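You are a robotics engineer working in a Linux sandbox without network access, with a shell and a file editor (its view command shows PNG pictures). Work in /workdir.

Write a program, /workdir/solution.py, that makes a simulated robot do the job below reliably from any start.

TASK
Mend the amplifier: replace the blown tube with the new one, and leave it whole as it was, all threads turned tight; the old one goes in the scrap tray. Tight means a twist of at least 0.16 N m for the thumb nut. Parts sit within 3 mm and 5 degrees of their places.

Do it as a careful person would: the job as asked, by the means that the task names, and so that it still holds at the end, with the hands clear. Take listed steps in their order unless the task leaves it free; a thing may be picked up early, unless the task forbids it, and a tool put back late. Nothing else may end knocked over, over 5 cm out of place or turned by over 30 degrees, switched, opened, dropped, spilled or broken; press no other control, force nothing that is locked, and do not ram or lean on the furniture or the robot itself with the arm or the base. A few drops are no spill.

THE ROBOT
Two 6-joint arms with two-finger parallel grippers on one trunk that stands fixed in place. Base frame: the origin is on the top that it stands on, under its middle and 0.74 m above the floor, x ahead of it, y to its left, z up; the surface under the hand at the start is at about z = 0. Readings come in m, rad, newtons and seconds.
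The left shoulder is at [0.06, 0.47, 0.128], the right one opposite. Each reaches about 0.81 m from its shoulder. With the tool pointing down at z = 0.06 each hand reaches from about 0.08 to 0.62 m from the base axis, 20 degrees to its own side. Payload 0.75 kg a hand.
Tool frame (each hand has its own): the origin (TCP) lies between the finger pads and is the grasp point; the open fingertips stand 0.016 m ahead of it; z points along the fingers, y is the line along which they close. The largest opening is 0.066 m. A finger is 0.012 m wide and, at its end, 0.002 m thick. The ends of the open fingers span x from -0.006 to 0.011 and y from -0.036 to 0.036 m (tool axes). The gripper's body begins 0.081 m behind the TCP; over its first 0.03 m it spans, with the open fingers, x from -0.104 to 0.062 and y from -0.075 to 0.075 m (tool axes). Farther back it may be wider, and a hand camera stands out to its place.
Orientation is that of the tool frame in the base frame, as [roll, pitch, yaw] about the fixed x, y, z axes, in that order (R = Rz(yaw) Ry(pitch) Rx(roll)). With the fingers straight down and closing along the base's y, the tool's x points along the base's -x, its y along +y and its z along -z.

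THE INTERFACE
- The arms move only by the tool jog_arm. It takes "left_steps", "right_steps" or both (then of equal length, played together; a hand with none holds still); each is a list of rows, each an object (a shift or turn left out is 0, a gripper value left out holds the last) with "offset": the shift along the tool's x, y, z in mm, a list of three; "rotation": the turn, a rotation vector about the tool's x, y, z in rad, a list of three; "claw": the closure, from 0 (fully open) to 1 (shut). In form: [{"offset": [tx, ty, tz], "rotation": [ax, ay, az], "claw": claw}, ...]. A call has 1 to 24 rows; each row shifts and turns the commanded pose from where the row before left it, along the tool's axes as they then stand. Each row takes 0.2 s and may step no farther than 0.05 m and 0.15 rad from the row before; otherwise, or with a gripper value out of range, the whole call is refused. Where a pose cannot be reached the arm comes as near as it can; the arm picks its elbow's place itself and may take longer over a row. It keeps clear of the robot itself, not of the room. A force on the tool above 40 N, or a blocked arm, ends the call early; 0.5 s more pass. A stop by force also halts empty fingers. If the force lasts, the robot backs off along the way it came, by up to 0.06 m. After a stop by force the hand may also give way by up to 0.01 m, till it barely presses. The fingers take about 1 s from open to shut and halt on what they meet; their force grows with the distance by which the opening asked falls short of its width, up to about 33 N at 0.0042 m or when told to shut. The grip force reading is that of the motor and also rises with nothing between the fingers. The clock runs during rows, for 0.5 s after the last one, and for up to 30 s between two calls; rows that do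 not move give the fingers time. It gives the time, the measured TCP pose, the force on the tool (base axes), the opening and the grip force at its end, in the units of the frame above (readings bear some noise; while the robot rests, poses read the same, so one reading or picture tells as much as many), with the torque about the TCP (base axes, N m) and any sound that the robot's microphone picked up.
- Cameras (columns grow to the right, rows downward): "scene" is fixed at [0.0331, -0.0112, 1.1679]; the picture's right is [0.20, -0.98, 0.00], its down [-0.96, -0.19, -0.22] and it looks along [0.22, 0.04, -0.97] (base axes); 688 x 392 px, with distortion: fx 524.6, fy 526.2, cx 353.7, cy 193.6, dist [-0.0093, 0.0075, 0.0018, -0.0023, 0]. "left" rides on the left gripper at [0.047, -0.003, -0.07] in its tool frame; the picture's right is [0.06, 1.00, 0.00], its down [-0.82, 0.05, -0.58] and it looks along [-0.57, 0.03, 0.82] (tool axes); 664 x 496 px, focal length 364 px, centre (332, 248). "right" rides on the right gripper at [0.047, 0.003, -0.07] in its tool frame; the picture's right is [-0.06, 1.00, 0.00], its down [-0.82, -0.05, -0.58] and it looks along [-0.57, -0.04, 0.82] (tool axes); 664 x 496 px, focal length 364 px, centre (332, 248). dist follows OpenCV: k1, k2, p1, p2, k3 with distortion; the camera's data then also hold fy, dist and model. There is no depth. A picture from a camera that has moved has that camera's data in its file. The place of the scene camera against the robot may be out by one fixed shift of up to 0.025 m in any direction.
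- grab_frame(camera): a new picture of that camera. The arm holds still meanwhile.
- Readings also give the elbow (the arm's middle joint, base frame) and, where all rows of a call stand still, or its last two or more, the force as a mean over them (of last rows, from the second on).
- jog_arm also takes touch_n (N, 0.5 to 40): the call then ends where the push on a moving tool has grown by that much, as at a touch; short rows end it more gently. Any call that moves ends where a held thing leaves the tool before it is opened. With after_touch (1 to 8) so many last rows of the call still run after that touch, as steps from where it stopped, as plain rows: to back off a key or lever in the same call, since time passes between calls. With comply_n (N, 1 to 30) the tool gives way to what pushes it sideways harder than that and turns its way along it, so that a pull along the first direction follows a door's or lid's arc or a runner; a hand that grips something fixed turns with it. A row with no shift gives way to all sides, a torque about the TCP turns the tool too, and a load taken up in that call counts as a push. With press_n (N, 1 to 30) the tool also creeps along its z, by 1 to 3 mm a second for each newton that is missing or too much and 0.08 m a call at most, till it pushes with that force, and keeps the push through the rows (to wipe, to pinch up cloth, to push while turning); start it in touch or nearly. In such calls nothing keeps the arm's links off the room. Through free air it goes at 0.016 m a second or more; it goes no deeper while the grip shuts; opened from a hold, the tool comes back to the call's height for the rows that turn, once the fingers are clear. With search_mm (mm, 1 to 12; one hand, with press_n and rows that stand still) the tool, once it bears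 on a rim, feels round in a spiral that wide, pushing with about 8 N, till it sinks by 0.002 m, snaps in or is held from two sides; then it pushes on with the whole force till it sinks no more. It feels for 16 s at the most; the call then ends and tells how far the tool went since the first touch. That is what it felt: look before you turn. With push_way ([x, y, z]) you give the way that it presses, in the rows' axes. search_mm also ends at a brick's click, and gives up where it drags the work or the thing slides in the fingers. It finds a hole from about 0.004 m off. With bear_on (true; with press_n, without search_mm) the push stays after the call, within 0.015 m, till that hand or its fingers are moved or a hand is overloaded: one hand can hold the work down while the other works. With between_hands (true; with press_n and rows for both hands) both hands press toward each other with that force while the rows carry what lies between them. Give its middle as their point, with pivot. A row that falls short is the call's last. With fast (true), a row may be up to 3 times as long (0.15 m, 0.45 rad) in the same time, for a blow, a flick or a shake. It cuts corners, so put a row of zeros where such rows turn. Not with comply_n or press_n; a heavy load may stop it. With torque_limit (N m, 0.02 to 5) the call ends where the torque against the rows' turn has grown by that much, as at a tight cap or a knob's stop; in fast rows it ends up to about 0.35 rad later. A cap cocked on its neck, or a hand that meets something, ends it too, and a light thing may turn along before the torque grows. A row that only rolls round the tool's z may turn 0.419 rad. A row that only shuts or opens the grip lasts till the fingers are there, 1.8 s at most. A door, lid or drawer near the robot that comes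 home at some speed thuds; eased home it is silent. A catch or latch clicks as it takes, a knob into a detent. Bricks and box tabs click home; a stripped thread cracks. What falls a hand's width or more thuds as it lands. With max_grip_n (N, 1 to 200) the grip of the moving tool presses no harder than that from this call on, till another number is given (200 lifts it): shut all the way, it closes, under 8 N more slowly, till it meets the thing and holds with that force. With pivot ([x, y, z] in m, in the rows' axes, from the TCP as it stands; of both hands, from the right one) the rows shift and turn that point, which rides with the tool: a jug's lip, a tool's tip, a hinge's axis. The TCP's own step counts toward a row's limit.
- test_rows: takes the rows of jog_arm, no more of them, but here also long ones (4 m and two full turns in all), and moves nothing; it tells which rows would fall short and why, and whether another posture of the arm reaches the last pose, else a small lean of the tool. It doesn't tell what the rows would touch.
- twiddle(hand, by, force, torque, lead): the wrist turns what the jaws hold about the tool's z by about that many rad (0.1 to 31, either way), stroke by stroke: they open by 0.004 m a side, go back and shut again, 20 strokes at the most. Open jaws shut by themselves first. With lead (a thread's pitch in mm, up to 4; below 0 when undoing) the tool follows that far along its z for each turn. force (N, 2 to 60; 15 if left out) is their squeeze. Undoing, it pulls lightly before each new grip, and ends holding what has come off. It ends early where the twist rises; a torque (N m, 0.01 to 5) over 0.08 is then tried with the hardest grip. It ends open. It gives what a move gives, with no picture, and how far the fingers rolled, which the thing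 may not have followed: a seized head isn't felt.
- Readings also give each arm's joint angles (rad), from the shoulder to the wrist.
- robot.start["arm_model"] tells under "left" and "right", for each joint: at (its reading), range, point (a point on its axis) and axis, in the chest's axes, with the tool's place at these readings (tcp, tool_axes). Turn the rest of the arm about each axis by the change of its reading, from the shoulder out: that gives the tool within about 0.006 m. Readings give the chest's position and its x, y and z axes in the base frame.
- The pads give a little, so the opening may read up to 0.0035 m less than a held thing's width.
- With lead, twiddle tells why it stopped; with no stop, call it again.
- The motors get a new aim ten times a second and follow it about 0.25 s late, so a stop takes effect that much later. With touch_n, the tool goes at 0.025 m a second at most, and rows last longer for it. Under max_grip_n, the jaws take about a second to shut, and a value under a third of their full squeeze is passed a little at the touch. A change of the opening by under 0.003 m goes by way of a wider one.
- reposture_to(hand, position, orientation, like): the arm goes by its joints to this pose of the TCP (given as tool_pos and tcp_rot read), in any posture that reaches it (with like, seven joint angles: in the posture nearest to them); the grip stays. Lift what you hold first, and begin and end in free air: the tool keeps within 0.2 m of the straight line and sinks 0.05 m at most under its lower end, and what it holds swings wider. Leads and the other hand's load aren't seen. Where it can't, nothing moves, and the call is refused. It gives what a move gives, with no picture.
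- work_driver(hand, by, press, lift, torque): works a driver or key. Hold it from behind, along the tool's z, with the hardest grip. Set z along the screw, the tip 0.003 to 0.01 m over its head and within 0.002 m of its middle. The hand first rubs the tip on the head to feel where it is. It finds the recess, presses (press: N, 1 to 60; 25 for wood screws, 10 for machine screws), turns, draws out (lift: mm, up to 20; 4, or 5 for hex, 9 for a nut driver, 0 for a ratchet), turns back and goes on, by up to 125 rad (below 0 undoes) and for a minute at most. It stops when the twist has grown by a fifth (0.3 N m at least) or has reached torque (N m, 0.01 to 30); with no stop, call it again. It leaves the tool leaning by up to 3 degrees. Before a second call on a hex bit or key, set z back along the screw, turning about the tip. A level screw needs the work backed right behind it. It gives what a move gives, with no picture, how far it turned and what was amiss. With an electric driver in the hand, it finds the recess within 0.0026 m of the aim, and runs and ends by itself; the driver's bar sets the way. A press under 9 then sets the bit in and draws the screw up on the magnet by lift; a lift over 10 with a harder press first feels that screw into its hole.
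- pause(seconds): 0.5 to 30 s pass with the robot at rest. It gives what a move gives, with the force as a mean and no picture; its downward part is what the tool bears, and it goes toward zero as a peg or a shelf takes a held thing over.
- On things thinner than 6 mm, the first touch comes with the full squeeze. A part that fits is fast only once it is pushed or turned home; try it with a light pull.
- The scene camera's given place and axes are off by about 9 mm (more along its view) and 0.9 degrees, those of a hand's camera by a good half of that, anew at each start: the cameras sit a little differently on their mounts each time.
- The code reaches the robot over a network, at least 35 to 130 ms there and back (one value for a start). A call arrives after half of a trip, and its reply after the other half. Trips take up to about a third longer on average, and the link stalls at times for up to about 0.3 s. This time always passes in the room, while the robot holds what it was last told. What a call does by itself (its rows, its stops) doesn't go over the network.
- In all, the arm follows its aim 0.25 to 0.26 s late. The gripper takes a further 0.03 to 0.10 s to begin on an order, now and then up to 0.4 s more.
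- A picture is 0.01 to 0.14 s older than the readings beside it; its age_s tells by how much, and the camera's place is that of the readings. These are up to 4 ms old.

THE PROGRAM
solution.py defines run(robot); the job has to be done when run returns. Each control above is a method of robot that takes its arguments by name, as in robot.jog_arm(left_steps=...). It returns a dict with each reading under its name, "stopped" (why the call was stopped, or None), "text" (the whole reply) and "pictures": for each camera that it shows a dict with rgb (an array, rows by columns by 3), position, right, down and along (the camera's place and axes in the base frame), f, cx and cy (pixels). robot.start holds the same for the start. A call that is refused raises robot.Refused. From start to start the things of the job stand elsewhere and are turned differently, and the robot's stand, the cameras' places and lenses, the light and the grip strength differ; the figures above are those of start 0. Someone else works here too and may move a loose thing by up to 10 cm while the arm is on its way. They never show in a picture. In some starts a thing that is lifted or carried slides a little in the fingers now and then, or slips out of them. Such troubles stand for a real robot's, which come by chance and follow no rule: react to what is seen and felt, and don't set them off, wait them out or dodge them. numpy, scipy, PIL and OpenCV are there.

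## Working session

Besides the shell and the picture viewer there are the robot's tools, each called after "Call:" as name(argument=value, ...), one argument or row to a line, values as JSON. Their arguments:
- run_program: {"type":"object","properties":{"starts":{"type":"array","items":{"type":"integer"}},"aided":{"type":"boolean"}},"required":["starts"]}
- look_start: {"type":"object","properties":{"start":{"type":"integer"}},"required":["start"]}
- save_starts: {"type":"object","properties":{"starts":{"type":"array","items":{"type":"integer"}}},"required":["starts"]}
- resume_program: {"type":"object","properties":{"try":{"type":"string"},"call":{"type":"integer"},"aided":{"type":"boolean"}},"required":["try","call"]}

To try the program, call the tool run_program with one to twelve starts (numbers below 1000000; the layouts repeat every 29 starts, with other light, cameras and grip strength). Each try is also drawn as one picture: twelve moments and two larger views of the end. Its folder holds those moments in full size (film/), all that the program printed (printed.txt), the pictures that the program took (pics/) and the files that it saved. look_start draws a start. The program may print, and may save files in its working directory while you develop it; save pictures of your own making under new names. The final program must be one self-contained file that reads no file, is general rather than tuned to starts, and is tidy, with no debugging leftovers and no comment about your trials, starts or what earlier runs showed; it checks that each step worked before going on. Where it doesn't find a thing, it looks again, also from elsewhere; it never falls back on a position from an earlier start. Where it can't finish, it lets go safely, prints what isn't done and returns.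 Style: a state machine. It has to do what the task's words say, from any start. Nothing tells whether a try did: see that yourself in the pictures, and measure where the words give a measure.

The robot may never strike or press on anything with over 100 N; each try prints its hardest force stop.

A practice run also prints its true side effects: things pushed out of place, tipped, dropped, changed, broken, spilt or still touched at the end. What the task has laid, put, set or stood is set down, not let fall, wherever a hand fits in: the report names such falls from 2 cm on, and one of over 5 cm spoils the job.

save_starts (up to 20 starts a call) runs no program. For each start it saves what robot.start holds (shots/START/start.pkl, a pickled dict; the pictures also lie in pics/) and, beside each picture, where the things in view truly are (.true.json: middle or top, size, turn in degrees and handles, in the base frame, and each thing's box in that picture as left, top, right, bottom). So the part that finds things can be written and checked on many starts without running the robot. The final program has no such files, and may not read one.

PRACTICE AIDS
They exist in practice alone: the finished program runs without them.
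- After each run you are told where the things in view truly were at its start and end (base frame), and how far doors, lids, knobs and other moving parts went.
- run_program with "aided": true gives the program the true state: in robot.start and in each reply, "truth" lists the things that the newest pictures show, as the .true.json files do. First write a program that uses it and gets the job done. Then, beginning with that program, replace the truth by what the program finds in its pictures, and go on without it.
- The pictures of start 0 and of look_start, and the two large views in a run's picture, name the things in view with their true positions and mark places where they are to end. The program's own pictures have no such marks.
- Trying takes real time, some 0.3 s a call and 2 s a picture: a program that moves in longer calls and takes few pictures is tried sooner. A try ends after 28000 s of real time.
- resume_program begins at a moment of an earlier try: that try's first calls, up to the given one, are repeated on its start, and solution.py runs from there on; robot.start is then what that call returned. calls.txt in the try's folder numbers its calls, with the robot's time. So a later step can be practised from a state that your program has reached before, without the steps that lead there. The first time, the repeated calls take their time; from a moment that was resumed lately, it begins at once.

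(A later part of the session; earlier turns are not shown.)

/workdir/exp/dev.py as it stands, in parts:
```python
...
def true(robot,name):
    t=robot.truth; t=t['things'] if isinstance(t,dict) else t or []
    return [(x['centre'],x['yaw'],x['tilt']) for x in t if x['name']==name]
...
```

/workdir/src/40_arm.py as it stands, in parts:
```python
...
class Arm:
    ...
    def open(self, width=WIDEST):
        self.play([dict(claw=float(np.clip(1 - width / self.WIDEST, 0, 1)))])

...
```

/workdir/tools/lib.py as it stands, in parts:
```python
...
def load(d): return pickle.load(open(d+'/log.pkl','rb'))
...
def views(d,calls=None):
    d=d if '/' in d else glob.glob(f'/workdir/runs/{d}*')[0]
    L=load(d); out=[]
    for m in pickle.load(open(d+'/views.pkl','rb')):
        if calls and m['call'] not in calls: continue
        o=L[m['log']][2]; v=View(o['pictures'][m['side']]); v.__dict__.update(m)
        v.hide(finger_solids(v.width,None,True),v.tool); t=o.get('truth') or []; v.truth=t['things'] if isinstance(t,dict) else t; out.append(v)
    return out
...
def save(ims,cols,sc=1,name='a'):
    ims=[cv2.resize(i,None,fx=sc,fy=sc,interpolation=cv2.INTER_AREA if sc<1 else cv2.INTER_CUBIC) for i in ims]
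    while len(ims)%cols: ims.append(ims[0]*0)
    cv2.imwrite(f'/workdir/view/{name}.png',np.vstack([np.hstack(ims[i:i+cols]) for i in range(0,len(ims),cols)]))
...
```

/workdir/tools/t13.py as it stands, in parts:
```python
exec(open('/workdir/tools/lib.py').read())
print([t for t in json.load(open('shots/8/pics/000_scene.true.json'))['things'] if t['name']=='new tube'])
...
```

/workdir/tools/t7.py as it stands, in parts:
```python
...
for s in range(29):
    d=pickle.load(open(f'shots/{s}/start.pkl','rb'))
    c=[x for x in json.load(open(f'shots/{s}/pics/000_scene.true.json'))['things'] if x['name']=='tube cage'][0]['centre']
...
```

```bash
cd /workdir && cat exp/e8.py exp/e12.py exp/e13.py exp/e14.py; cat shots/0/pics/000_scene.true.json | python3 -c "
import json,sys
d=json.load(sys.stdin)
for t in (d['things'] if isinstance(d,dict) else d): print(t)
"
```

```text
def run(robot):
    cal,R,L,marks=unsnap(robot); arm=R; R.signs=np.ones(6); L.signs=np.array([-1,1,1,-1,1,-1]); L.joints=L.joints*L.signs; L.aim=L.aim*L.signs
    arm.move(nut_at((0.297,-0.34,0.12),1.57)); arm.look()
    arm.move(nut_at((0.297,-0.34,0.03),1.57)); arm.look()
    lower(arm,nut_at((0.297,-0.34,0.011),1.57)); arm.look(); tr(robot,'thumb nut')
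    relax(arm); arm.open(0.04); arm.move(nut_at((0.297,-0.34,0.06),1.57)); arm.look(); tr(robot,'thumb nut')
    arm.move(nut_at((0.30,-0.42,0.25),0.5))
    marks=marks[:-1]
    arm=L; sy=1
    for hd,at in ((-1.6,(0.03,0.1,.27)),(0,(0.05,0.1,.27)),(-3.0,(0.03,.1,.27))):
        arm.move(arm.leaned(hand_pose(apply(AMP(arm),at),hd,-0.25))); arm.look(marks)
    arm.open(0.034)
    arm.move(arm.leaned(nut_hand(arm,sy,0.2))); arm.look(marks)
    arm.move(nut_hand(arm,sy,0.12)); arm.look(marks)
    arm.settle(nut_hand(arm,sy,0.087)); arm.look(marks)
    arm.settle(nut_hand(arm,sy,0.073),pace=0.008); relax(arm)
    stroke(arm,45*DEG,-135*DEG,200)
    for k in range(11): stroke(arm,3.1416,-3.1416)
    arm.look(); tr(robot,'thumb nut'); snap('last',(cal,R,L,marks))
    stroke(arm,3.1416,-1.57,20); arm.look(); tr(robot,'thumb nut'); p=arm.pose
    for d in (4,8,12): arm.move(raised(p,d*MM),pace=0.004,free=False)
    arm.move(raised(arm.pose,0.03),pace=0.008,free=False); arm.look(); tr(robot,'thumb nut')
    q=np.array([0.17,0.16,0])
    arm.move(nut_at(q+UP*0.12,-1.57)); arm.look()
    arm.move(nut_at(q+UP*0.03,-1.57))
    lower(arm,nut_at(q+UP*0.011,-1.57))
    relax(arm); arm.open(0.04); arm.move(nut_at(q+UP*0.06,-1.57)); arm.look(); tr(robot,'thumb nut')
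    arm.move(nut_at((0.25,0.35,0.25),-0.5))
    snap('nutsoff',(cal,R,L,marks))
    arm=R; marks=CHASSIS+CAGE
    H=lambda z:AMP(R)@hand_pose((0,0,z),math.pi/2)
    arm.move(H(0.25)); arm.look(marks)
    arm.move(H(0.21)); arm.look(marks)
    snap('overcage',(cal,R,L,marks))
    arm.settle(H(0.182),pace=0.01); relax(arm); arm.look(marks); arm.grip(200); arm.look(); tr(robot,'tube cage')
    for z in (.19,.2,.24,.29):
        arm.lag.doubt(0.01); arm.move(H(z),pace=0.008,free=z>.19); arm.look(); tr(robot,'tube cage')
    snap('cageup',(cal,R,L,marks))
def run(robot):
    cal,R,L,marks=unsnap(robot); arm=R; marks=CHASSIS; O=np.array([6.5,2.5,0])
    P=lambda x,y,z,hd,t=0:AMP(R)@hand_pose((x*MM,y*MM,z*MM),hd*DEG,t*DEG)
    W=lambda x,y,z,hd,t=0,back=0:hand_pose((O+(x,y,z))*MM,hd*DEG,t*DEG)@frame(None,(0,0,-back*MM))
    def T(n): R.look(marks); tr(robot,n)
    arm.move(P(0,0,240,0)); arm.move(arm.leaned(W(390,100,240,15,30))); arm.move(W(425,112,100,15,65,71.7)); T('blown tube')
    arm.move(W(425,112,25,15,65,71.7)); lower(arm,W(425,112,14,15,65,71.7)); T('blown tube'); arm.open(0.04); arm.move(W(425,112,90,15,65,71.7)); T('blown tube')
    arm.move(arm.leaned(W(390,100,220,50,10))); T('blown tube')
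    for p in ((0,0,200,0),(0,0,200,170),(0,0,150,0,-15)): arm.move(P(*p)); R.look(marks)
    arm.move(P(0,0,230,0)); arm.open(0.05)
    for p in ((110,20,220,20),(92,37,190,160),(92,37,130,110),(92,37,130,71)): arm.move(arm.leaned(W(*p))); R.look()
    snap('overnew',(cal,R,L,marks))
    arm.settle(W(93,39,66,71),pace=0.01,tries=3); T('new tube'); arm.grip(15); T('new tube')
    arm.move(W(93,39,90,71)); arm.settle(W(150,37,75,71),tries=3); lower(arm,W(150,37,67,71)); T('new tube'); arm.open(0.045); T('new tube')
    arm.grip(200); arm.move(arm.leaned(W(150,37,240,71))); arm.move(P(0,0,240,0)); T('new tube'); arm.move(P(0,0,170,0)); T('new tube')
    for k in range(2):
        c,y,t=true(robot,'new tube')[0]; p=arm.pose
        p=swung(shifted(p,np.array([.297,-.13,.119])-c),UP*(-90-y)*DEG,p[:3,3]); arm.settle(p,pace=.01,tries=3); T('new tube')
    feel(arm,press_n=12,search_mm=3); T('new tube'); relax(arm); arm.open(0.04); T('new tube'); arm.move(P(0,0,170,0),0.01); T('new tube'); arm.move(P(0,0,220,0)); T('new tube')
    arm.move(W(142,-200,220,90)); arm.move(W(142,-200,160,90)); R.look(); arm.settle(W(142,-200,122,90),pace=.01,tries=3); arm.grip(200); R.look()
    arm.move(W(142,-200,290,90),.02); arm.move(P(0,0,290,90),.02); arm.settle(P(0,0,280,90),tries=2); T('tube cage')
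    snap('cageover',(cal,R,L,marks))
def run(robot):
    cal,R,L,marks=unsnap(robot); arm=R; marks=CHASSIS; O=np.array([6.5,2.5,0])
    P=lambda x,y,z,hd,t=0:AMP(R)@hand_pose((x*MM,y*MM,z*MM),hd*DEG,t*DEG)
    def T(n): R.look(); tr(robot,n)
    L.open(); L.move(AMP(R)@hand_pose((-0.06,0.21,0.17),-1.0,0.2)); L.look(marks)
    for dx,dy,hd in ((0,0,0),(2,0,0),(0,-2,0),(0,0,1),(-4,0,0),(0,0,-2),(0,0,0)):
        say('=======',dx,dy,hd); dx-=1; dy-=1; hd+=90
        arm.settle(P(dx,dy,199,hd),pace=0.01,tries=3); T('tube cage'); L.look()
        for z in (193,189,185,179):
            arm.move(P(dx,dy,z,hd),0.004,free=False)
            if arm.force[2]>4: break
        T('tube cage')
        if arm.pose[2,3]>0.185:
            feel(arm,press_n=6,search_mm=4); T('tube cage')
        if arm.pose[2,3]<0.185 and not hasattr(arm,'did'):
            arm.did=1
            for a,b in ((8,0),(-8,0),(0,8),(0,-8)): arm.move(P(dx+a,dy+b,185,hd),0.004,free=False); T('tube cage'); L.look()
        if (dx,dy,hd)!=(-1,-1,90) or not hasattr(arm,'once'): arm.move(raised(arm.pose,0.2-arm.pose[2,3]),0.005,free=False)
        arm.once=1
    relax(arm); arm.open(0.04); arm.move(P(0,0,240,90)); T('tube cage')
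    snap('cageon',(cal,R,L,marks))
    marks=CHASSIS+CAGE; q=(O+(292,-345,0))*MM
    arm.move(nut_at(q+UP*.22,1.57)); arm.move(nut_at(q+UP*.06,1.57)); R.look(marks); arm.settle(nut_at(q+UP*.011,1.57),pace=.01,tries=3); arm.grip(200); T('thumb nut')
    arm.move(nut_at(q+UP*.11,1.57)); arm.settle(nut_hand(arm,-1,0.11),tries=2); R.look(marks); tr(robot,'thumb nut')
    snap('nutover',(cal,R,L,marks))
def run(robot):
    cal,R,L,marks=unsnap(robot); arm=R
    def T(): R.look(); say('=====',[(f1(np.array(c)/MM,0),y,t) for c,y,t in true(robot,'thumb nut') if c[1]<-.1])
    N=lambda dx,dy,z:hand_pose(np.array([305+dx,-256.7+dy,z])*MM,1.5708,15*DEG)
    for dx,dy in ((0,0),(1.5,0),(0,2.5),(-3,0)):
        say('=======',dx,dy)
        arm.settle(N(dx,dy,96),pace=.01,tries=3); T(); lower(arm,N(dx,dy,91)); T()
        if arm.pose[2,3]>0.088: feel(arm,press_n=6,search_mm=3,push_way=(-arm.pose[2,:3]).tolist()); T()
        arm.move(N(0,0,98),.004,free=False)
    arm.settle(N(0,0,96),pace=.01,tries=3); T()
    c=[c for c,y,t in true(robot,'thumb nut') if c[1]<-.1][0]; p=shifted(arm.pose,(np.array([.297,-.256,.082])-c))
    arm.settle(p,pace=.01,tries=3); T(); lower(arm,raised(p,-.004)); T()
    snap('onstud',(cal,R,L,marks))
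    arm.grip(10); arm.play(arm.roll_rows(1.57)); T()
    for k in range(15):
        if k%2: arm.play(arm.rows_to(arm.inverse(raised(arm.forward(arm.aim),-0.001))))
        stroke(arm,-3.1416,3.1416)
        if k<3 or k>9: T()
        if arm.torque[2]>0.13: break
    snap('seated',(cal,R,L,marks))
    stroke(arm,-2.3,0.01,200)
    for k in range(16):
        arm.play(arm.roll_rows(0.03)+[{}]*3)
        if k%4==3: T()
{'name': 'tube cage', 'centre': [0.297, -0.13, 0.123], 'size': [0.28, 0.058, 0.131], 'yaw': -90.0, 'tilt': 0, 'foot_top_z': [0.058, 0.189], 'handles': [[0.297, -0.13, 0.182]], 'box': [373, 182, 504, 236]}
{'name': 'new tube', 'centre': [0.092, 0.037, 0.043], 'size': [0.032, 0.032, 0.086], 'yaw': -19.0, 'tilt': 0, 'foot_top_z': [0.0, 0.086], 'box': [336, 285, 350, 302]}
{'name': 'thumb nut', 'centre': [0.297, -0.004, 0.068], 'size': [0.025, 0.025, 0.015], 'yaw': -90.0, 'tilt': 0, 'foot_top_z': [0.06, 0.075], 'box': [375, 195, 387, 208]}
{'name': 'thumb nut', 'centre': [0.297, -0.256, 0.068], 'size': [0.025, 0.025, 0.015], 'yaw': -90.0, 'tilt': 0, 'foot_top_z': [0.06, 0.075], 'box': [491, 219, 504, 232]}
{'name': 'scrap tray inside', 'top': [0.392, 0.105, 0.004], 'size': [0.08, 0.13], 'yaw': -90.0}
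{'name': 'tuner washer', 'centre': [0.338, 0.455, 0.016], 'size': [0.025, 0.025, 0.002], 'yaw': 90.0, 'tilt': 0, 'foot_top_z': [0.015, 0.017], 'box': [184, 145, 196, 155]}
{'name': 'tuner washer', 'centre': [0.338, 0.495, 0.016], 'size': [0.025, 0.025, 0.002], 'yaw': 90.0, 'tilt': 0, 'foot_top_z': [0.015, 0.017], 'box': [168, 141, 179, 152]}
{'name': 'tuner nut', 'centre': [0.376, 0.455, 0.012], 'size': [0.019, 0.022, 0.007], 'yaw': 90.0, 'tilt': 0, 'foot_top_z': [0.008, 0.015], 'box': [190, 131, 200, 140]}
{'name': 'tuner nut', 'centre': [0.376, 0.495, 0.012], 'size': [0.019, 0.022, 0.007], 'yaw': 90.0, 'tilt': 0, 'foot_top_z': [0.008, 0.015], 'box': [174, 127, 183, 137]}
{'name': 'tube amplifier', 'centre': [0.331, -0.13, 0.062], 'size': [0.3, 0.173, 0.124], 'yaw': -90.0, 'tilt': 0, 'foot_top_z': [0.0, 0.124], 'box': [367, 150, 514, 250]}
{'name': 'peg board', 'centre': [0.357, 0.515, 0.01], 'size': [0.16, 0.076, 0.02], 'yaw': -90.0, 'tilt': 0, 'foot_top_z': [0.0, 0.02], 'box': [132, 117, 207, 161]}
{'name': 'bass tuner', 'centre': [0.365, 0.637, 0.027], 'size': [0.037, 0.066, 0.054], 'yaw': -90.0, 'tilt': 0, 'foot_top_z': [0.0, 0.054], 'box': [104, 120, 128, 139]}
{'name': 'bass neck', 'centre': [0.467, 0.516, 0.016], 'size': [0.528, 0.088, 0.031], 'yaw': -90.0, 'tilt': 0, 'foot_top_z': [0.0, 0.031], 'box': [99, 68, 287, 134]}
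{'name': 'bass tuner', 'centre': [0.365, 0.691, 0.027], 'size': [0.037, 0.066, 0.054], 'yaw': -90.0, 'tilt': 0, 'foot_top_z': [0.0, 0.054], 'box': [86, 108, 110, 135]}
{'name': 'amplifier leaflet', 'centre': [0.624, -0.275, 0.133], 'size': [0.42, 0.193, 0.265], 'yaw': -89.0, 'tilt': 0, 'foot_top_z': [0.0, 0.265], 'box': [425, 0, 671, 149]}
{'name': 'bass neck leaflet', 'centre': [0.641, 0.51, 0.133], 'size': [0.42, 0.193, 0.265], 'yaw': -90.0, 'tilt': 0, 'foot_top_z': [0.0, 0.265], 'box': [96, -7, 296, 84]}
```

View /workdir/start0/pics/000_scene.png

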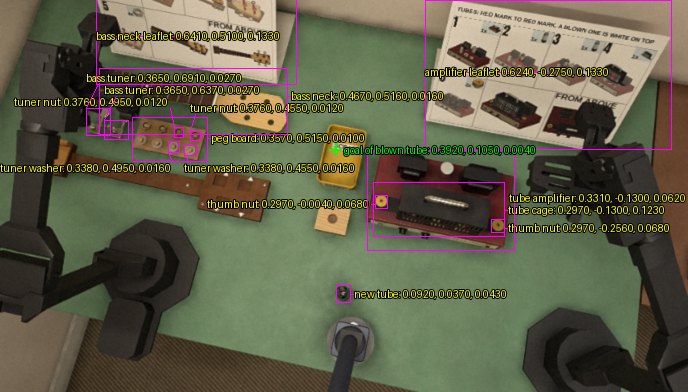

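```bash
cd /workdir && cat > tools/t14.py <<'E'
exec(open('/workdir/tools/lib.py').read())
ims=[]
from collections import Counter
C=Counter()
for s in range(29):
    d=pickle.load(open(f'shots/{s}/start.pkl','rb'))
    for c in ('scene','left','right'):
        for t in json.load(open(f'shots/{s}/pics/000_{c}.true.json'))['things']:
            C[t['name']]+=1
            if t['name'] in('blown tube','rectifier tube'): print(s,c,t)
    im=d['pictures']['scene']['rgb'][90:392,200:600,::-1].copy(); cv2.putText(im,str(s),(3,16),0,0.6,(0,255,255),2); ims.append(im)
print(C)
save(ims[:15],4,1,'a'); save(ims[15:],4,1,'b')
E
python3 tools/t14.py
```

```text
1 scene {'name': 'rectifier tube', 'centre': [0.247, -0.136, 0.102], 'size': [0.032, 0.032, 0.086], 'yaw': -90.0, 'tilt': 0, 'foot_top_z': [0.059, 0.145], 'box': [451, 288, 470, 304]}
1 scene {'name': 'blown tube', 'centre': [0.247, -0.08, 0.102], 'size': [0.032, 0.032, 0.086], 'yaw': -90.0, 'tilt': 0, 'foot_top_z': [0.059, 0.145], 'box': [423, 274, 441, 290]}
1 left {'name': 'rectifier tube', 'centre': [0.247, -0.136, 0.102], 'size': [0.032, 0.032, 0.086], 'yaw': -90.0, 'tilt': 0, 'foot_top_z': [0.059, 0.145]}
1 left {'name': 'blown tube', 'centre': [0.247, -0.08, 0.102], 'size': [0.032, 0.032, 0.086], 'yaw': -90.0, 'tilt': 0, 'foot_top_z': [0.059, 0.145]}
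1 right {'name': 'rectifier tube', 'centre': [0.247, -0.136, 0.102], 'size': [0.032, 0.032, 0.086], 'yaw': -90.0, 'tilt': 0, 'foot_top_z': [0.059, 0.145]}
1 right {'name': 'blown tube', 'centre': [0.247, -0.08, 0.102], 'size': [0.032, 0.032, 0.086], 'yaw': -90.0, 'tilt': 0, 'foot_top_z': [0.059, 0.145]}
2 scene {'name': 'rectifier tube', 'centre': [0.247, -0.136, 0.102], 'size': [0.032, 0.032, 0.086], 'yaw': -90.0, 'tilt': 0, 'foot_top_z': [0.059, 0.145], 'box': [418, 297, 437, 329]}
2 scene {'name': 'blown tube', 'centre': [0.247, -0.08, 0.102], 'size': [0.032, 0.032, 0.086], 'yaw': -90.0, 'tilt': 0, 'foot_top_z': [0.059, 0.145], 'box': [390, 283, 408, 313]}
2 left {'name': 'rectifier tube', 'centre': [0.247, -0.136, 0.102], 'size': [0.032, 0.032, 0.086], 'yaw': -90.0, 'tilt': 0, 'foot_top_z': [0.059, 0.145]}
2 left {'name': 'blown tube', 'centre': [0.247, -0.08, 0.102], 'size': [0.032, 0.032, 0.086], 'yaw': -90.0, 'tilt': 0, 'foot_top_z': [0.059, 0.145]}
2 right {'name': 'rectifier tube', 'centre': [0.247, -0.136, 0.102], 'size': [0.032, 0.032, 0.086], 'yaw': -90.0, 'tilt': 0, 'foot_top_z': [0.059, 0.145]}
2 right {'name': 'blown tube', 'centre': [0.247, -0.08, 0.102], 'size': [0.032, 0.032, 0.086], 'yaw': -90.0, 'tilt': 0, 'foot_top_z': [0.059, 0.145]}
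3 scene {'name': 'rectifier tube', 'centre': [0.197, -0.186, 0.102], 'size': [0.032, 0.032, 0.086], 'yaw': -90.0, 'tilt': 0, 'foot_top_z': [0.059, 0.145], 'box': [391, 315, 400, 326]}
3 scene {'name': 'blown tube', 'centre': [0.197, -0.13, 0.102], 'size': [0.032, 0.032, 0.086], 'yaw': -90.0, 'tilt': 0, 'foot_top_z': [0.059, 0.145], 'box': [373, 295, 382, 306]}
3 left {'name': 'rectifier tube', 'centre': [0.197, -0.186, 0.102], 'size': [0.032, 0.032, 0.086], 'yaw': -90.0, 'tilt': 0, 'foot_top_z': [0.059, 0.145]}
3 left {'name': 'blown tube', 'centre': [0.197, -0.13, 0.102], 'size': [0.032, 0.032, 0.086], 'yaw': -90.0, 'tilt': 0, 'foot_top_z': [0.059, 0.145]}
3 right {'name': 'rectifier tube', 'centre': [0.197, -0.186, 0.102], 'size': [0.032, 0.032, 0.086], 'yaw': -90.0, 'tilt': 0, 'foot_top_z': [0.059, 0.145]}
3 right {'name': 'blown tube', 'centre': [0.197, -0.13, 0.102], 'size': [0.032, 0.032, 0.086], 'yaw': -90.0, 'tilt': 0, 'foot_top_z': [0.059, 0.145]}
4 scene {'name': 'rectifier tube', 'centre': [0.247, -0.136, 0.102], 'size': [0.032, 0.032, 0.086], 'yaw': -90.0, 'tilt': 0, 'foot_top_z': [0.059, 0.145], 'box': [352, 199, 364, 215]}
4 scene {'name': 'blown tube', 'centre': [0.247, -0.08, 0.102], 'size': [0.032, 0.032, 0.086], 'yaw': -90.0, 'tilt': 0, 'foot_top_z': [0.059, 0.145], 'box': [340, 210, 351, 227]}
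4 left {'name': 'rectifier tube', 'centre': [0.247, -0.136, 0.102], 'size': [0.032, 0.032, 0.086], 'yaw': -90.0, 'tilt': 0, 'foot_top_z': [0.059, 0.145]}
4 left {'name': 'blown tube', 'centre': [0.247, -0.08, 0.102], 'size': [0.032, 0.032, 0.086], 'yaw': -90.0, 'tilt': 0, 'foot_top_z': [0.059, 0.145]}
4 right {'name': 'rectifier tube', 'centre': [0.247, -0.136, 0.102], 'size': [0.032, 0.032, 0.086], 'yaw': -90.0, 'tilt': 0, 'foot_top_z': [0.059, 0.145]}
4 right {'name': 'blown tube', 'centre': [0.247, -0.08, 0.102], 'size': [0.032, 0.032, 0.086], 'yaw': -90.0, 'tilt': 0, 'foot_top_z': [0.059, 0.145]}
5 scene {'name': 'rectifier tube', 'centre': [0.297, -0.286, 0.102], 'size': [0.032, 0.032, 0.086], 'yaw': -90.0, 'tilt': 0, 'foot_top_z': [0.059, 0.145], 'box': [423, 274, 440, 291]}
5 scene {'name': 'blown tube', 'centre': [0.297, -0.23, 0.102], 'size': [0.032, 0.032, 0.086], 'yaw': -90.0, 'tilt': 0, 'foot_top_z': [0.059, 0.145], 'box': [399, 260, 415, 277]}
5 left {'name': 'rectifier tube', 'centre': [0.297, -0.286, 0.102], 'size': [0.032, 0.032, 0.086], 'yaw': -90.0, 'tilt': 0, 'foot_top_z': [0.059, 0.145]}
5 left {'name': 'blown tube', 'centre': [0.297, -0.23, 0.102], 'size': [0.032, 0.032, 0.086], 'yaw': -90.0, 'tilt': 0, 'foot_top_z': [0.059, 0.145]}
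5 right {'name': 'rectifier tube', 'centre': [0.297, -0.286, 0.102], 'size': [0.032, 0.032, 0.086], 'yaw': -90.0, 'tilt': 0, 'foot_top_z': [0.059, 0.145]}
5 right {'name': 'blown tube', 'centre': [0.297, -0.23, 0.102], 'size': [0.032, 0.032, 0.086], 'yaw': -90.0, 'tilt': 0, 'foot_top_z': [0.059, 0.145]}
6 scene {'name': 'rectifier tube', 'centre': [0.247, -0.136, 0.102], 'size': [0.032, 0.032, 0.086], 'yaw': -90.0, 'tilt': 0, 'foot_top_z': [0.059, 0.145], 'box': [354, 167, 365, 188]}
6 scene {'name': 'blown tube', 'centre': [0.247, -0.08, 0.102], 'size': [0.032, 0.032, 0.086], 'yaw': -90.0, 'tilt': 0, 'foot_top_z': [0.059, 0.145], 'box': [337, 177, 350, 200]}
6 left {'name': 'rectifier tube', 'centre': [0.247, -0.136, 0.102], 'size': [0.032, 0.032, 0.086], 'yaw': -90.0, 'tilt': 0, 'foot_top_z': [0.059, 0.145]}
6 left {'name': 'blown tube', 'centre': [0.247, -0.08, 0.102], 'size': [0.032, 0.032, 0.086], 'yaw': -90.0, 'tilt': 0, 'foot_top_z': [0.059, 0.145]}
6 right {'name': 'rectifier tube', 'centre': [0.247, -0.136, 0.102], 'size': [0.032, 0.032, 0.086], 'yaw': -90.0, 'tilt': 0, 'foot_top_z': [0.059, 0.145]}
6 right {'name': 'blown tube', 'centre': [0.247, -0.08, 0.102], 'size': [0.032, 0.032, 0.086], 'yaw': -90.0, 'tilt': 0, 'foot_top_z': [0.059, 0.145]}
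7 scene {'name': 'blown tube', 'centre': [0.247, -0.13, 0.102], 'size': [0.032, 0.032, 0.086], 'yaw': -90.0, 'tilt': 0, 'foot_top_z': [0.059, 0.145], 'box': [464, 201, 478, 206]}
7 left {'name': 'blown tube', 'centre': [0.247, -0.13, 0.102], 'size': [0.032, 0.032, 0.086], 'yaw': -90.0, 'tilt': 0, 'foot_top_z': [0.059, 0.145]}
7 right {'name': 'blown tube', 'centre': [0.247, -0.13, 0.102], 'size': [0.032, 0.032, 0.086], 'yaw': -90.0, 'tilt': 0, 'foot_top_z': [0.059, 0.145]}
9 scene {'name': 'rectifier tube', 'centre': [0.147, -0.136, 0.102], 'size': [0.032, 0.032, 0.086], 'yaw': -90.0, 'tilt': 0, 'foot_top_z': [0.059, 0.145], 'box': [374, 266, 387, 285]}
9 scene {'name': 'blown tube', 'centre': [0.147, -0.08, 0.102], 'size': [0.032, 0.032, 0.086], 'yaw': -90.0, 'tilt': 0, 'foot_top_z': [0.059, 0.145], 'box': [355, 258, 367, 276]}
9 left {'name': 'rectifier tube', 'centre': [0.147, -0.136, 0.102], 'size': [0.032, 0.032, 0.086], 'yaw': -90.0, 'tilt': 0, 'foot_top_z': [0.059, 0.145]}
9 left {'name': 'blown tube', 'centre': [0.147, -0.08, 0.102], 'size': [0.032, 0.032, 0.086], 'yaw': -90.0, 'tilt': 0, 'foot_top_z': [0.059, 0.145]}
9 right {'name': 'rectifier tube', 'centre': [0.147, -0.136, 0.102], 'size': [0.032, 0.032, 0.086], 'yaw': -90.0, 'tilt': 0, 'foot_top_z': [0.059, 0.145]}
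9 right {'name': 'blown tube', 'centre': [0.147, -0.08, 0.102], 'size': [0.032, 0.032, 0.086], 'yaw': -90.0, 'tilt': 0, 'foot_top_z': [0.059, 0.145]}
10 scene {'name': 'rectifier tube', 'centre': [0.147, -0.136, 0.102], 'size': [0.032, 0.032, 0.086], 'yaw': -90.0, 'tilt': 0, 'foot_top_z': [0.059, 0.145], 'box': [449, 182, 465, 204]}
10 scene {'name': 'blown tube', 'centre': [0.147, -0.08, 0.102], 'size': [0.032, 0.032, 0.086], 'yaw': -90.0, 'tilt': 0, 'foot_top_z': [0.059, 0.145], 'box': [431, 197, 446, 216]}
10 left {'name': 'rectifier tube', 'centre': [0.147, -0.136, 0.102], 'size': [0.032, 0.032, 0.086], 'yaw': -90.0, 'tilt': 0, 'foot_top_z': [0.059, 0.145]}
10 left {'name': 'blown tube', 'centre': [0.147, -0.08, 0.102], 'size': [0.032, 0.032, 0.086], 'yaw': -90.0, 'tilt': 0, 'foot_top_z': [0.059, 0.145]}
10 right {'name': 'rectifier tube', 'centre': [0.147, -0.136, 0.102], 'size': [0.032, 0.032, 0.086], 'yaw': -90.0, 'tilt': 0, 'foot_top_z': [0.059, 0.145]}
10 right {'name': 'blown tube', 'centre': [0.147, -0.08, 0.102], 'size': [0.032, 0.032, 0.086], 'yaw': -90.0, 'tilt': 0, 'foot_top_z': [0.059, 0.145]}
11 scene {'name': 'rectifier tube', 'centre': [0.297, -0.286, 0.102], 'size': [0.032, 0.032, 0.086], 'yaw': -90.0, 'tilt': 0, 'foot_top_z': [0.059, 0.145], 'box': [387, 227, 400, 254]}
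11 scene {'name': 'blown tube', 'centre': [0.297, -0.23, 0.102], 'size': [0.032, 0.032, 0.086], 'yaw': -90.0, 'tilt': 0, 'foot_top_z': [0.059, 0.145], 'box': [372, 233, 386, 261]}
11 left {'name': 'rectifier tube', 'centre': [0.297, -0.286, 0.102], 'size': [0.032, 0.032, 0.086], 'yaw': -90.0, 'tilt': 0, 'foot_top_z': [0.059, 0.145]}
11 left {'name': 'blown tube', 'centre': [0.297, -0.23, 0.102], 'size': [0.032, 0.032, 0.086], 'yaw': -90.0, 'tilt': 0, 'foot_top_z': [0.059, 0.145]}
11 right {'name': 'rectifier tube', 'centre': [0.297, -0.286, 0.102], 'size': [0.032, 0.032, 0.086], 'yaw': -90.0, 'tilt': 0, 'foot_top_z': [0.059, 0.145]}
11 right {'name': 'blown tube', 'centre': [0.297, -0.23, 0.102], 'size': [0.032, 0.032, 0.086], 'yaw': -90.0, 'tilt': 0, 'foot_top_z': [0.059, 0.145]}
12 scene {'name': 'rectifier tube', 'centre': [0.197, -0.186, 0.102], 'size': [0.032, 0.032, 0.086], 'yaw': -90.0, 'tilt': 0, 'foot_top_z': [0.059, 0.145], 'box': [376, 173, 388, 190]}
12 scene {'name': 'blown tube', 'centre': [0.197, -0.13, 0.102], 'size': [0.032, 0.032, 0.086], 'yaw': -90.0, 'tilt': 0, 'foot_top_z': [0.059, 0.145], 'box': [359, 185, 372, 203]}
12 left {'name': 'rectifier tube', 'centre': [0.197, -0.186, 0.102], 'size': [0.032, 0.032, 0.086], 'yaw': -90.0, 'tilt': 0, 'foot_top_z': [0.059, 0.145]}
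12 left {'name': 'blown tube', 'centre': [0.197, -0.13, 0.102], 'size': [0.032, 0.032, 0.086], 'yaw': -90.0, 'tilt': 0, 'foot_top_z': [0.059, 0.145]}
12 right {'name': 'rectifier tube', 'centre': [0.197, -0.186, 0.102], 'size': [0.032, 0.032, 0.086], 'yaw': -90.0, 'tilt': 0, 'foot_top_z': [0.059, 0.145]}
12 right {'name': 'blown tube', 'centre': [0.197, -0.13, 0.102], 'size': [0.032, 0.032, 0.086], 'yaw': -90.0, 'tilt': 0, 'foot_top_z': [0.059, 0.145]}
13 scene {'name': 'rectifier tube', 'centre': [0.147, -0.236, 0.102], 'size': [0.032, 0.032, 0.086], 'yaw': -90.0, 'tilt': 0, 'foot_top_z': [0.059, 0.145], 'box': [399, 311, 414, 333]}
13 scene {'name': 'blown tube', 'centre': [0.147, -0.18, 0.102], 'size': [0.032, 0.032, 0.086], 'yaw': -90.0, 'tilt': 0, 'foot_top_z': [0.059, 0.145], 'box': [375, 293, 393, 314]}
13 left {'name': 'rectifier tube', 'centre': [0.147, -0.236, 0.102], 'size': [0.032, 0.032, 0.086], 'yaw': -90.0, 'tilt': 0, 'foot_top_z': [0.059, 0.145]}
13 left {'name': 'blown tube', 'centre': [0.147, -0.18, 0.102], 'size': [0.032, 0.032, 0.086], 'yaw': -90.0, 'tilt': 0, 'foot_top_z': [0.059, 0.145]}
13 right {'name': 'rectifier tube', 'centre': [0.147, -0.236, 0.102], 'size': [0.032, 0.032, 0.086], 'yaw': -90.0, 'tilt': 0, 'foot_top_z': [0.059, 0.145]}
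13 right {'name': 'blown tube', 'centre': [0.147, -0.18, 0.102], 'size': [0.032, 0.032, 0.086], 'yaw': -90.0, 'tilt': 0, 'foot_top_z': [0.059, 0.145]}
14 scene {'name': 'rectifier tube', 'centre': [0.247, -0.136, 0.102], 'size': [0.032, 0.032, 0.086], 'yaw': -90.0, 'tilt': 0, 'foot_top_z': [0.059, 0.145], 'box': [355, 187, 365, 199]}
14 scene {'name': 'blown tube', 'centre': [0.247, -0.08, 0.102], 'size': [0.032, 0.032, 0.086], 'yaw': -90.0, 'tilt': 0, 'foot_top_z': [0.059, 0.145], 'box': [341, 203, 349, 216]}
14 left {'name': 'rectifier tube', 'centre': [0.247, -0.136, 0.102], 'size': [0.032, 0.032, 0.086], 'yaw': -90.0, 'tilt': 0, 'foot_top_z': [0.059, 0.145]}
14 left {'name': 'blown tube', 'centre': [0.247, -0.08, 0.102], 'size': [0.032, 0.032, 0.086], 'yaw': -90.0, 'tilt': 0, 'foot_top_z': [0.059, 0.145]}
14 right {'name': 'rectifier tube', 'centre': [0.247, -0.136, 0.102], 'size': [0.032, 0.032, 0.086], 'yaw': -90.0, 'tilt': 0, 'foot_top_z': [0.059, 0.145]}
14 right {'name': 'blown tube', 'centre': [0.247, -0.08, 0.102], 'size': [0.032, 0.032, 0.086], 'yaw': -90.0, 'tilt': 0, 'foot_top_z': [0.059, 0.145]}
15 scene {'name': 'rectifier tube', 'centre': [0.247, -0.136, 0.102], 'size': [0.032, 0.032, 0.086], 'yaw': -90.0, 'tilt': 0, 'foot_top_z': [0.059, 0.145], 'box': [389, 165, 403, 179]}
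15 scene {'name': 'blown tube', 'centre': [0.247, -0.08, 0.102], 'size': [0.032, 0.032, 0.086], 'yaw': -90.0, 'tilt': 0, 'foot_top_z': [0.059, 0.145], 'box': [364, 167, 378, 181]}
15 left {'name': 'rectifier tube', 'centre': [0.247, -0.136, 0.102], 'size': [0.032, 0.032, 0.086], 'yaw': -90.0, 'tilt': 0, 'foot_top_z': [0.059, 0.145]}
15 left {'name': 'blown tube', 'centre': [0.247, -0.08, 0.102], 'size': [0.032, 0.032, 0.086], 'yaw': -90.0, 'tilt': 0, 'foot_top_z': [0.059, 0.145]}
15 right {'name': 'rectifier tube', 'centre': [0.247, -0.136, 0.102], 'size': [0.032, 0.032, 0.086], 'yaw': -90.0, 'tilt': 0, 'foot_top_z': [0.059, 0.145]}
15 right {'name': 'blown tube', 'centre': [0.247, -0.08, 0.102], 'size': [0.032, 0.032, 0.086], 'yaw': -90.0, 'tilt': 0, 'foot_top_z': [0.059, 0.145]}
16 scene {'name': 'rectifier tube', 'centre': [0.197, -0.236, 0.102], 'size': [0.032, 0.032, 0.086], 'yaw': -90.0, 'tilt': 0, 'foot_top_z': [0.059, 0.145], 'box': [356, 175, 368, 192]}
16 scene {'name': 'blown tube', 'centre': [0.197, -0.18, 0.102], 'size': [0.032, 0.032, 0.086], 'yaw': -90.0, 'tilt': 0, 'foot_top_z': [0.059, 0.145], 'box': [341, 193, 352, 208]}
16 left {'name': 'rectifier tube', 'centre': [0.197, -0.236, 0.102], 'size': [0.032, 0.032, 0.086], 'yaw': -90.0, 'tilt': 0, 'foot_top_z': [0.059, 0.145]}
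16 left {'name': 'blown tube', 'centre': [0.197, -0.18, 0.102], 'size': [0.032, 0.032, 0.086], 'yaw': -90.0, 'tilt': 0, 'foot_top_z': [0.059, 0.145]}
16 right {'name': 'rectifier tube', 'centre': [0.197, -0.236, 0.102], 'size': [0.032, 0.032, 0.086], 'yaw': -90.0, 'tilt': 0, 'foot_top_z': [0.059, 0.145]}
16 right {'name': 'blown tube', 'centre': [0.197, -0.18, 0.102], 'size': [0.032, 0.032, 0.086], 'yaw': -90.0, 'tilt': 0, 'foot_top_z': [0.059, 0.145]}
17 scene {'name': 'rectifier tube', 'centre': [0.147, -0.136, 0.102], 'size': [0.032, 0.032, 0.086], 'yaw': -90.0, 'tilt': 0, 'foot_top_z': [0.059, 0.145], 'box': [376, 228, 391, 264]}
17 scene {'name': 'blown tube', 'centre': [0.147, -0.08, 0.102], 'size': [0.032, 0.032, 0.086], 'yaw': -90.0, 'tilt': 0, 'foot_top_z': [0.059, 0.145], 'box': [358, 236, 374, 272]}
17 left {'name': 'rectifier tube', 'centre': [0.147, -0.136, 0.102], 'size': [0.032, 0.032, 0.086], 'yaw': -90.0, 'tilt': 0, 'foot_top_z': [0.059, 0.145]}
17 left {'name': 'blown tube', 'centre': [0.147, -0.08, 0.102], 'size': [0.032, 0.032, 0.086], 'yaw': -90.0, 'tilt': 0, 'foot_top_z': [0.059, 0.145]}
17 right {'name': 'rectifier tube', 'centre': [0.147, -0.136, 0.102], 'size': [0.032, 0.032, 0.086], 'yaw': -90.0, 'tilt': 0, 'foot_top_z': [0.059, 0.145]}
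17 right {'name': 'blown tube', 'centre': [0.147, -0.08, 0.102], 'size': [0.032, 0.032, 0.086], 'yaw': -90.0, 'tilt': 0, 'foot_top_z': [0.059, 0.145]}
18 scene {'name': 'blown tube', 'centre': [0.147, -0.08, 0.102], 'size': [0.032, 0.032, 0.086], 'yaw': -90.0, 'tilt': 0, 'foot_top_z': [0.059, 0.145], 'box': [331, 246, 343, 259]}
18 left {'name': 'blown tube', 'centre': [0.147, -0.08, 0.102], 'size': [0.032, 0.032, 0.086], 'yaw': -90.0, 'tilt': 0, 'foot_top_z': [0.059, 0.145]}
18 right {'name': 'blown tube', 'centre': [0.147, -0.08, 0.102], 'size': [0.032, 0.032, 0.086], 'yaw': -90.0, 'tilt': 0, 'foot_top_z': [0.059, 0.145]}
20 scene {'name': 'rectifier tube', 'centre': [0.247, -0.236, 0.102], 'size': [0.032, 0.032, 0.086], 'yaw': -90.0, 'tilt': 0, 'foot_top_z': [0.059, 0.145], 'box': [486, 209, 497, 214]}
20 scene {'name': 'blown tube', 'centre': [0.247, -0.18, 0.102], 'size': [0.032, 0.032, 0.086], 'yaw': -90.0, 'tilt': 0, 'foot_top_z': [0.059, 0.145], 'box': [461, 208, 472, 213]}
20 left {'name': 'rectifier tube', 'centre': [0.247, -0.236, 0.102], 'size': [0.032, 0.032, 0.086], 'yaw': -90.0, 'tilt': 0, 'foot_top_z': [0.059, 0.145]}
20 left {'name': 'blown tube', 'centre': [0.247, -0.18, 0.102], 'size': [0.032, 0.032, 0.086], 'yaw': -90.0, 'tilt': 0, 'foot_top_z': [0.059, 0.145]}
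20 right {'name': 'rectifier tube', 'centre': [0.247, -0.236, 0.102], 'size': [0.032, 0.032, 0.086], 'yaw': -90.0, 'tilt': 0, 'foot_top_z': [0.059, 0.145]}
20 right {'name': 'blown tube', 'centre': [0.247, -0.18, 0.102], 'size': [0.032, 0.032, 0.086], 'yaw': -90.0, 'tilt': 0, 'foot_top_z': [0.059, 0.145]}
21 scene {'name': 'rectifier tube', 'centre': [0.247, -0.136, 0.102], 'size': [0.032, 0.032, 0.086], 'yaw': -90.0, 'tilt': 0, 'foot_top_z': [0.059, 0.145], 'box': [483, 204, 498, 208]}
21 scene {'name': 'blown tube', 'centre': [0.247, -0.08, 0.102], 'size': [0.032, 0.032, 0.086], 'yaw': -90.0, 'tilt': 0, 'foot_top_z': [0.059, 0.145], 'box': [456, 204, 471, 209]}
21 left {'name': 'rectifier tube', 'centre': [0.247, -0.136, 0.102], 'size': [0.032, 0.032, 0.086], 'yaw': -90.0, 'tilt': 0, 'foot_top_z': [0.059, 0.145]}
21 left {'name': 'blown tube', 'centre': [0.247, -0.08, 0.102], 'size': [0.032, 0.032, 0.086], 'yaw': -90.0, 'tilt': 0, 'foot_top_z': [0.059, 0.145]}
21 right {'name': 'rectifier tube', 'centre': [0.247, -0.136, 0.102], 'size': [0.032, 0.032, 0.086], 'yaw': -90.0, 'tilt': 0, 'foot_top_z': [0.059, 0.145]}
21 right {'name': 'blown tube', 'centre': [0.247, -0.08, 0.102], 'size': [0.032, 0.032, 0.086], 'yaw': -90.0, 'tilt': 0, 'foot_top_z': [0.059, 0.145]}
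22 scene {'name': 'rectifier tube', 'centre': [0.147, -0.136, 0.102], 'size': [0.032, 0.032, 0.086], 'yaw': -90.0, 'tilt': 0, 'foot_top_z': [0.059, 0.145], 'box': [432, 194, 449, 212]}
22 scene {'name': 'blown tube', 'centre': [0.147, -0.08, 0.102], 'size': [0.032, 0.032, 0.086], 'yaw': -90.0, 'tilt': 0, 'foot_top_z': [0.059, 0.145], 'box': [414, 201, 432, 223]}
22 left {'name': 'rectifier tube', 'centre': [0.147, -0.136, 0.102], 'size': [0.032, 0.032, 0.086], 'yaw': -90.0, 'tilt': 0, 'foot_top_z': [0.059, 0.145]}
22 left {'name': 'blown tube', 'centre': [0.147, -0.08, 0.102], 'size': [0.032, 0.032, 0.086], 'yaw': -90.0, 'tilt': 0, 'foot_top_z': [0.059, 0.145]}
22 right {'name': 'rectifier tube', 'centre': [0.147, -0.136, 0.102], 'size': [0.032, 0.032, 0.086], 'yaw': -90.0, 'tilt': 0, 'foot_top_z': [0.059, 0.145]}
22 right {'name': 'blown tube', 'centre': [0.147, -0.08, 0.102], 'size': [0.032, 0.032, 0.086], 'yaw': -90.0, 'tilt': 0, 'foot_top_z': [0.059, 0.145]}
23 scene {'name': 'rectifier tube', 'centre': [0.247, -0.236, 0.102], 'size': [0.032, 0.032, 0.086], 'yaw': -90.0, 'tilt': 0, 'foot_top_z': [0.059, 0.145], 'box': [465, 232, 479, 263]}
23 scene {'name': 'blown tube', 'centre': [0.247, -0.18, 0.102], 'size': [0.032, 0.032, 0.086], 'yaw': -90.0, 'tilt': 0, 'foot_top_z': [0.059, 0.145], 'box': [451, 237, 464, 269]}
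23 left {'name': 'rectifier tube', 'centre': [0.247, -0.236, 0.102], 'size': [0.032, 0.032, 0.086], 'yaw': -90.0, 'tilt': 0, 'foot_top_z': [0.059, 0.145]}
23 left {'name': 'blown tube', 'centre': [0.247, -0.18, 0.102], 'size': [0.032, 0.032, 0.086], 'yaw': -90.0, 'tilt': 0, 'foot_top_z': [0.059, 0.145]}
23 right {'name': 'rectifier tube', 'centre': [0.247, -0.236, 0.102], 'size': [0.032, 0.032, 0.086], 'yaw': -90.0, 'tilt': 0, 'foot_top_z': [0.059, 0.145]}
23 right {'name': 'blown tube', 'centre': [0.247, -0.18, 0.102], 'size': [0.032, 0.032, 0.086], 'yaw': -90.0, 'tilt': 0, 'foot_top_z': [0.059, 0.145]}
24 scene {'name': 'rectifier tube', 'centre': [0.147, -0.136, 0.102], 'size': [0.032, 0.032, 0.086], 'yaw': -90.0, 'tilt': 0, 'foot_top_z': [0.059, 0.145], 'box': [354, 186, 366, 209]}
24 scene {'name': 'blown tube', 'centre': [0.147, -0.08, 0.102], 'size': [0.032, 0.032, 0.086], 'yaw': -90.0, 'tilt': 0, 'foot_top_z': [0.059, 0.145], 'box': [336, 198, 352, 222]}
24 left {'name': 'rectifier tube', 'centre': [0.147, -0.136, 0.102], 'size': [0.032, 0.032, 0.086], 'yaw': -90.0, 'tilt': 0, 'foot_top_z': [0.059, 0.145]}
24 left {'name': 'blown tube', 'centre': [0.147, -0.08, 0.102], 'size': [0.032, 0.032, 0.086], 'yaw': -90.0, 'tilt': 0, 'foot_top_z': [0.059, 0.145]}
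24 right {'name': 'rectifier tube', 'centre': [0.147, -0.136, 0.102], 'size': [0.032, 0.032, 0.086], 'yaw': -90.0, 'tilt': 0, 'foot_top_z': [0.059, 0.145]}
24 right {'name': 'blown tube', 'centre': [0.147, -0.08, 0.102], 'size': [0.032, 0.032, 0.086], 'yaw': -90.0, 'tilt': 0, 'foot_top_z': [0.059, 0.145]}
25 scene {'name': 'rectifier tube', 'centre': [0.247, -0.136, 0.102], 'size': [0.032, 0.032, 0.086], 'yaw': -90.0, 'tilt': 0, 'foot_top_z': [0.059, 0.145], 'box': [386, 287, 396, 300]}
25 scene {'name': 'blown tube', 'centre': [0.247, -0.08, 0.102], 'size': [0.032, 0.032, 0.086], 'yaw': -90.0, 'tilt': 0, 'foot_top_z': [0.059, 0.145], 'box': [362, 265, 377, 279]}
25 left {'name': 'rectifier tube', 'centre': [0.247, -0.136, 0.102], 'size': [0.032, 0.032, 0.086], 'yaw': -90.0, 'tilt': 0, 'foot_top_z': [0.059, 0.145]}
25 left {'name': 'blown tube', 'centre': [0.247, -0.08, 0.102], 'size': [0.032, 0.032, 0.086], 'yaw': -90.0, 'tilt': 0, 'foot_top_z': [0.059, 0.145]}
25 right {'name': 'rectifier tube', 'centre': [0.247, -0.136, 0.102], 'size': [0.032, 0.032, 0.086], 'yaw': -90.0, 'tilt': 0, 'foot_top_z': [0.059, 0.145]}
25 right {'name': 'blown tube', 'centre': [0.247, -0.08, 0.102], 'size': [0.032, 0.032, 0.086], 'yaw': -90.0, 'tilt': 0, 'foot_top_z': [0.059, 0.145]}
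26 scene {'name': 'rectifier tube', 'centre': [0.197, -0.236, 0.102], 'size': [0.032, 0.032, 0.086], 'yaw': -90.0, 'tilt': 0, 'foot_top_z': [0.059, 0.145], 'box': [392, 297, 401, 311]}
26 scene {'name': 'blown tube', 'centre': [0.197, -0.18, 0.102], 'size': [0.032, 0.032, 0.086], 'yaw': -90.0, 'tilt': 0, 'foot_top_z': [0.059, 0.145], 'box': [373, 275, 384, 288]}
26 left {'name': 'rectifier tube', 'centre': [0.197, -0.236, 0.102], 'size': [0.032, 0.032, 0.086], 'yaw': -90.0, 'tilt': 0, 'foot_top_z': [0.059, 0.145]}
26 left {'name': 'blown tube', 'centre': [0.197, -0.18, 0.102], 'size': [0.032, 0.032, 0.086], 'yaw': -90.0, 'tilt': 0, 'foot_top_z': [0.059, 0.145]}
26 right {'name': 'rectifier tube', 'centre': [0.197, -0.236, 0.102], 'size': [0.032, 0.032, 0.086], 'yaw': -90.0, 'tilt': 0, 'foot_top_z': [0.059, 0.145]}
26 right {'name': 'blown tube', 'centre': [0.197, -0.18, 0.102], 'size': [0.032, 0.032, 0.086], 'yaw': -90.0, 'tilt': 0, 'foot_top_z': [0.059, 0.145]}
27 scene {'name': 'rectifier tube', 'centre': [0.247, -0.136, 0.102], 'size': [0.032, 0.032, 0.086], 'yaw': -90.0, 'tilt': 0, 'foot_top_z': [0.059, 0.145], 'box': [407, 310, 423, 330]}
27 scene {'name': 'blown tube', 'centre': [0.247, -0.08, 0.102], 'size': [0.032, 0.032, 0.086], 'yaw': -90.0, 'tilt': 0, 'foot_top_z': [0.059, 0.145], 'box': [382, 293, 398, 310]}
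27 left {'name': 'rectifier tube', 'centre': [0.247, -0.136, 0.102], 'size': [0.032, 0.032, 0.086], 'yaw': -90.0, 'tilt': 0, 'foot_top_z': [0.059, 0.145]}
27 left {'name': 'blown tube', 'centre': [0.247, -0.08, 0.102], 'size': [0.032, 0.032, 0.086], 'yaw': -90.0, 'tilt': 0, 'foot_top_z': [0.059, 0.145]}
27 right {'name': 'rectifier tube', 'centre': [0.247, -0.136, 0.102], 'size': [0.032, 0.032, 0.086], 'yaw': -90.0, 'tilt': 0, 'foot_top_z': [0.059, 0.145]}
27 right {'name': 'blown tube', 'centre': [0.247, -0.08, 0.102], 'size': [0.032, 0.032, 0.086], 'yaw': -90.0, 'tilt': 0, 'foot_top_z': [0.059, 0.145]}
28 scene {'name': 'rectifier tube', 'centre': [0.247, -0.136, 0.102], 'size': [0.032, 0.032, 0.086], 'yaw': -90.0, 'tilt': 0, 'foot_top_z': [0.059, 0.145], 'box': [359, 280, 365, 296]}
28 scene {'name': 'blown tube', 'centre': [0.247, -0.08, 0.102], 'size': [0.032, 0.032, 0.086], 'yaw': -90.0, 'tilt': 0, 'foot_top_z': [0.059, 0.145], 'box': [343, 269, 354, 283]}
28 left {'name': 'rectifier tube', 'centre': [0.247, -0.136, 0.102], 'size': [0.032, 0.032, 0.086], 'yaw': -90.0, 'tilt': 0, 'foot_top_z': [0.059, 0.145]}
28 left {'name': 'blown tube', 'centre': [0.247, -0.08, 0.102], 'size': [0.032, 0.032, 0.086], 'yaw': -90.0, 'tilt': 0, 'foot_top_z': [0.059, 0.145]}
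28 right {'name': 'rectifier tube', 'centre': [0.247, -0.136, 0.102], 'size': [0.032, 0.032, 0.086], 'yaw': -90.0, 'tilt': 0, 'foot_top_z': [0.059, 0.145]}
28 right {'name': 'blown tube', 'centre': [0.247, -0.08, 0.102], 'size': [0.032, 0.032, 0.086], 'yaw': -90.0, 'tilt': 0, 'foot_top_z': [0.059, 0.145]}
Counter({'thumb nut': 174, 'tuner nut': 138, 'tuner washer': 132, 'tube cage': 87, 'new tube': 87, 'scrap tray inside': 87, 'tube amplifier': 87, 'blown tube': 78, 'rectifier tube': 72, 'peg board': 69, 'bass neck': 69, 'amplifier leaflet': 69, 'bass tuner': 66, 'bass neck leaflet': 45, 'tube rest': 21, 'scrap tray': 18})
```

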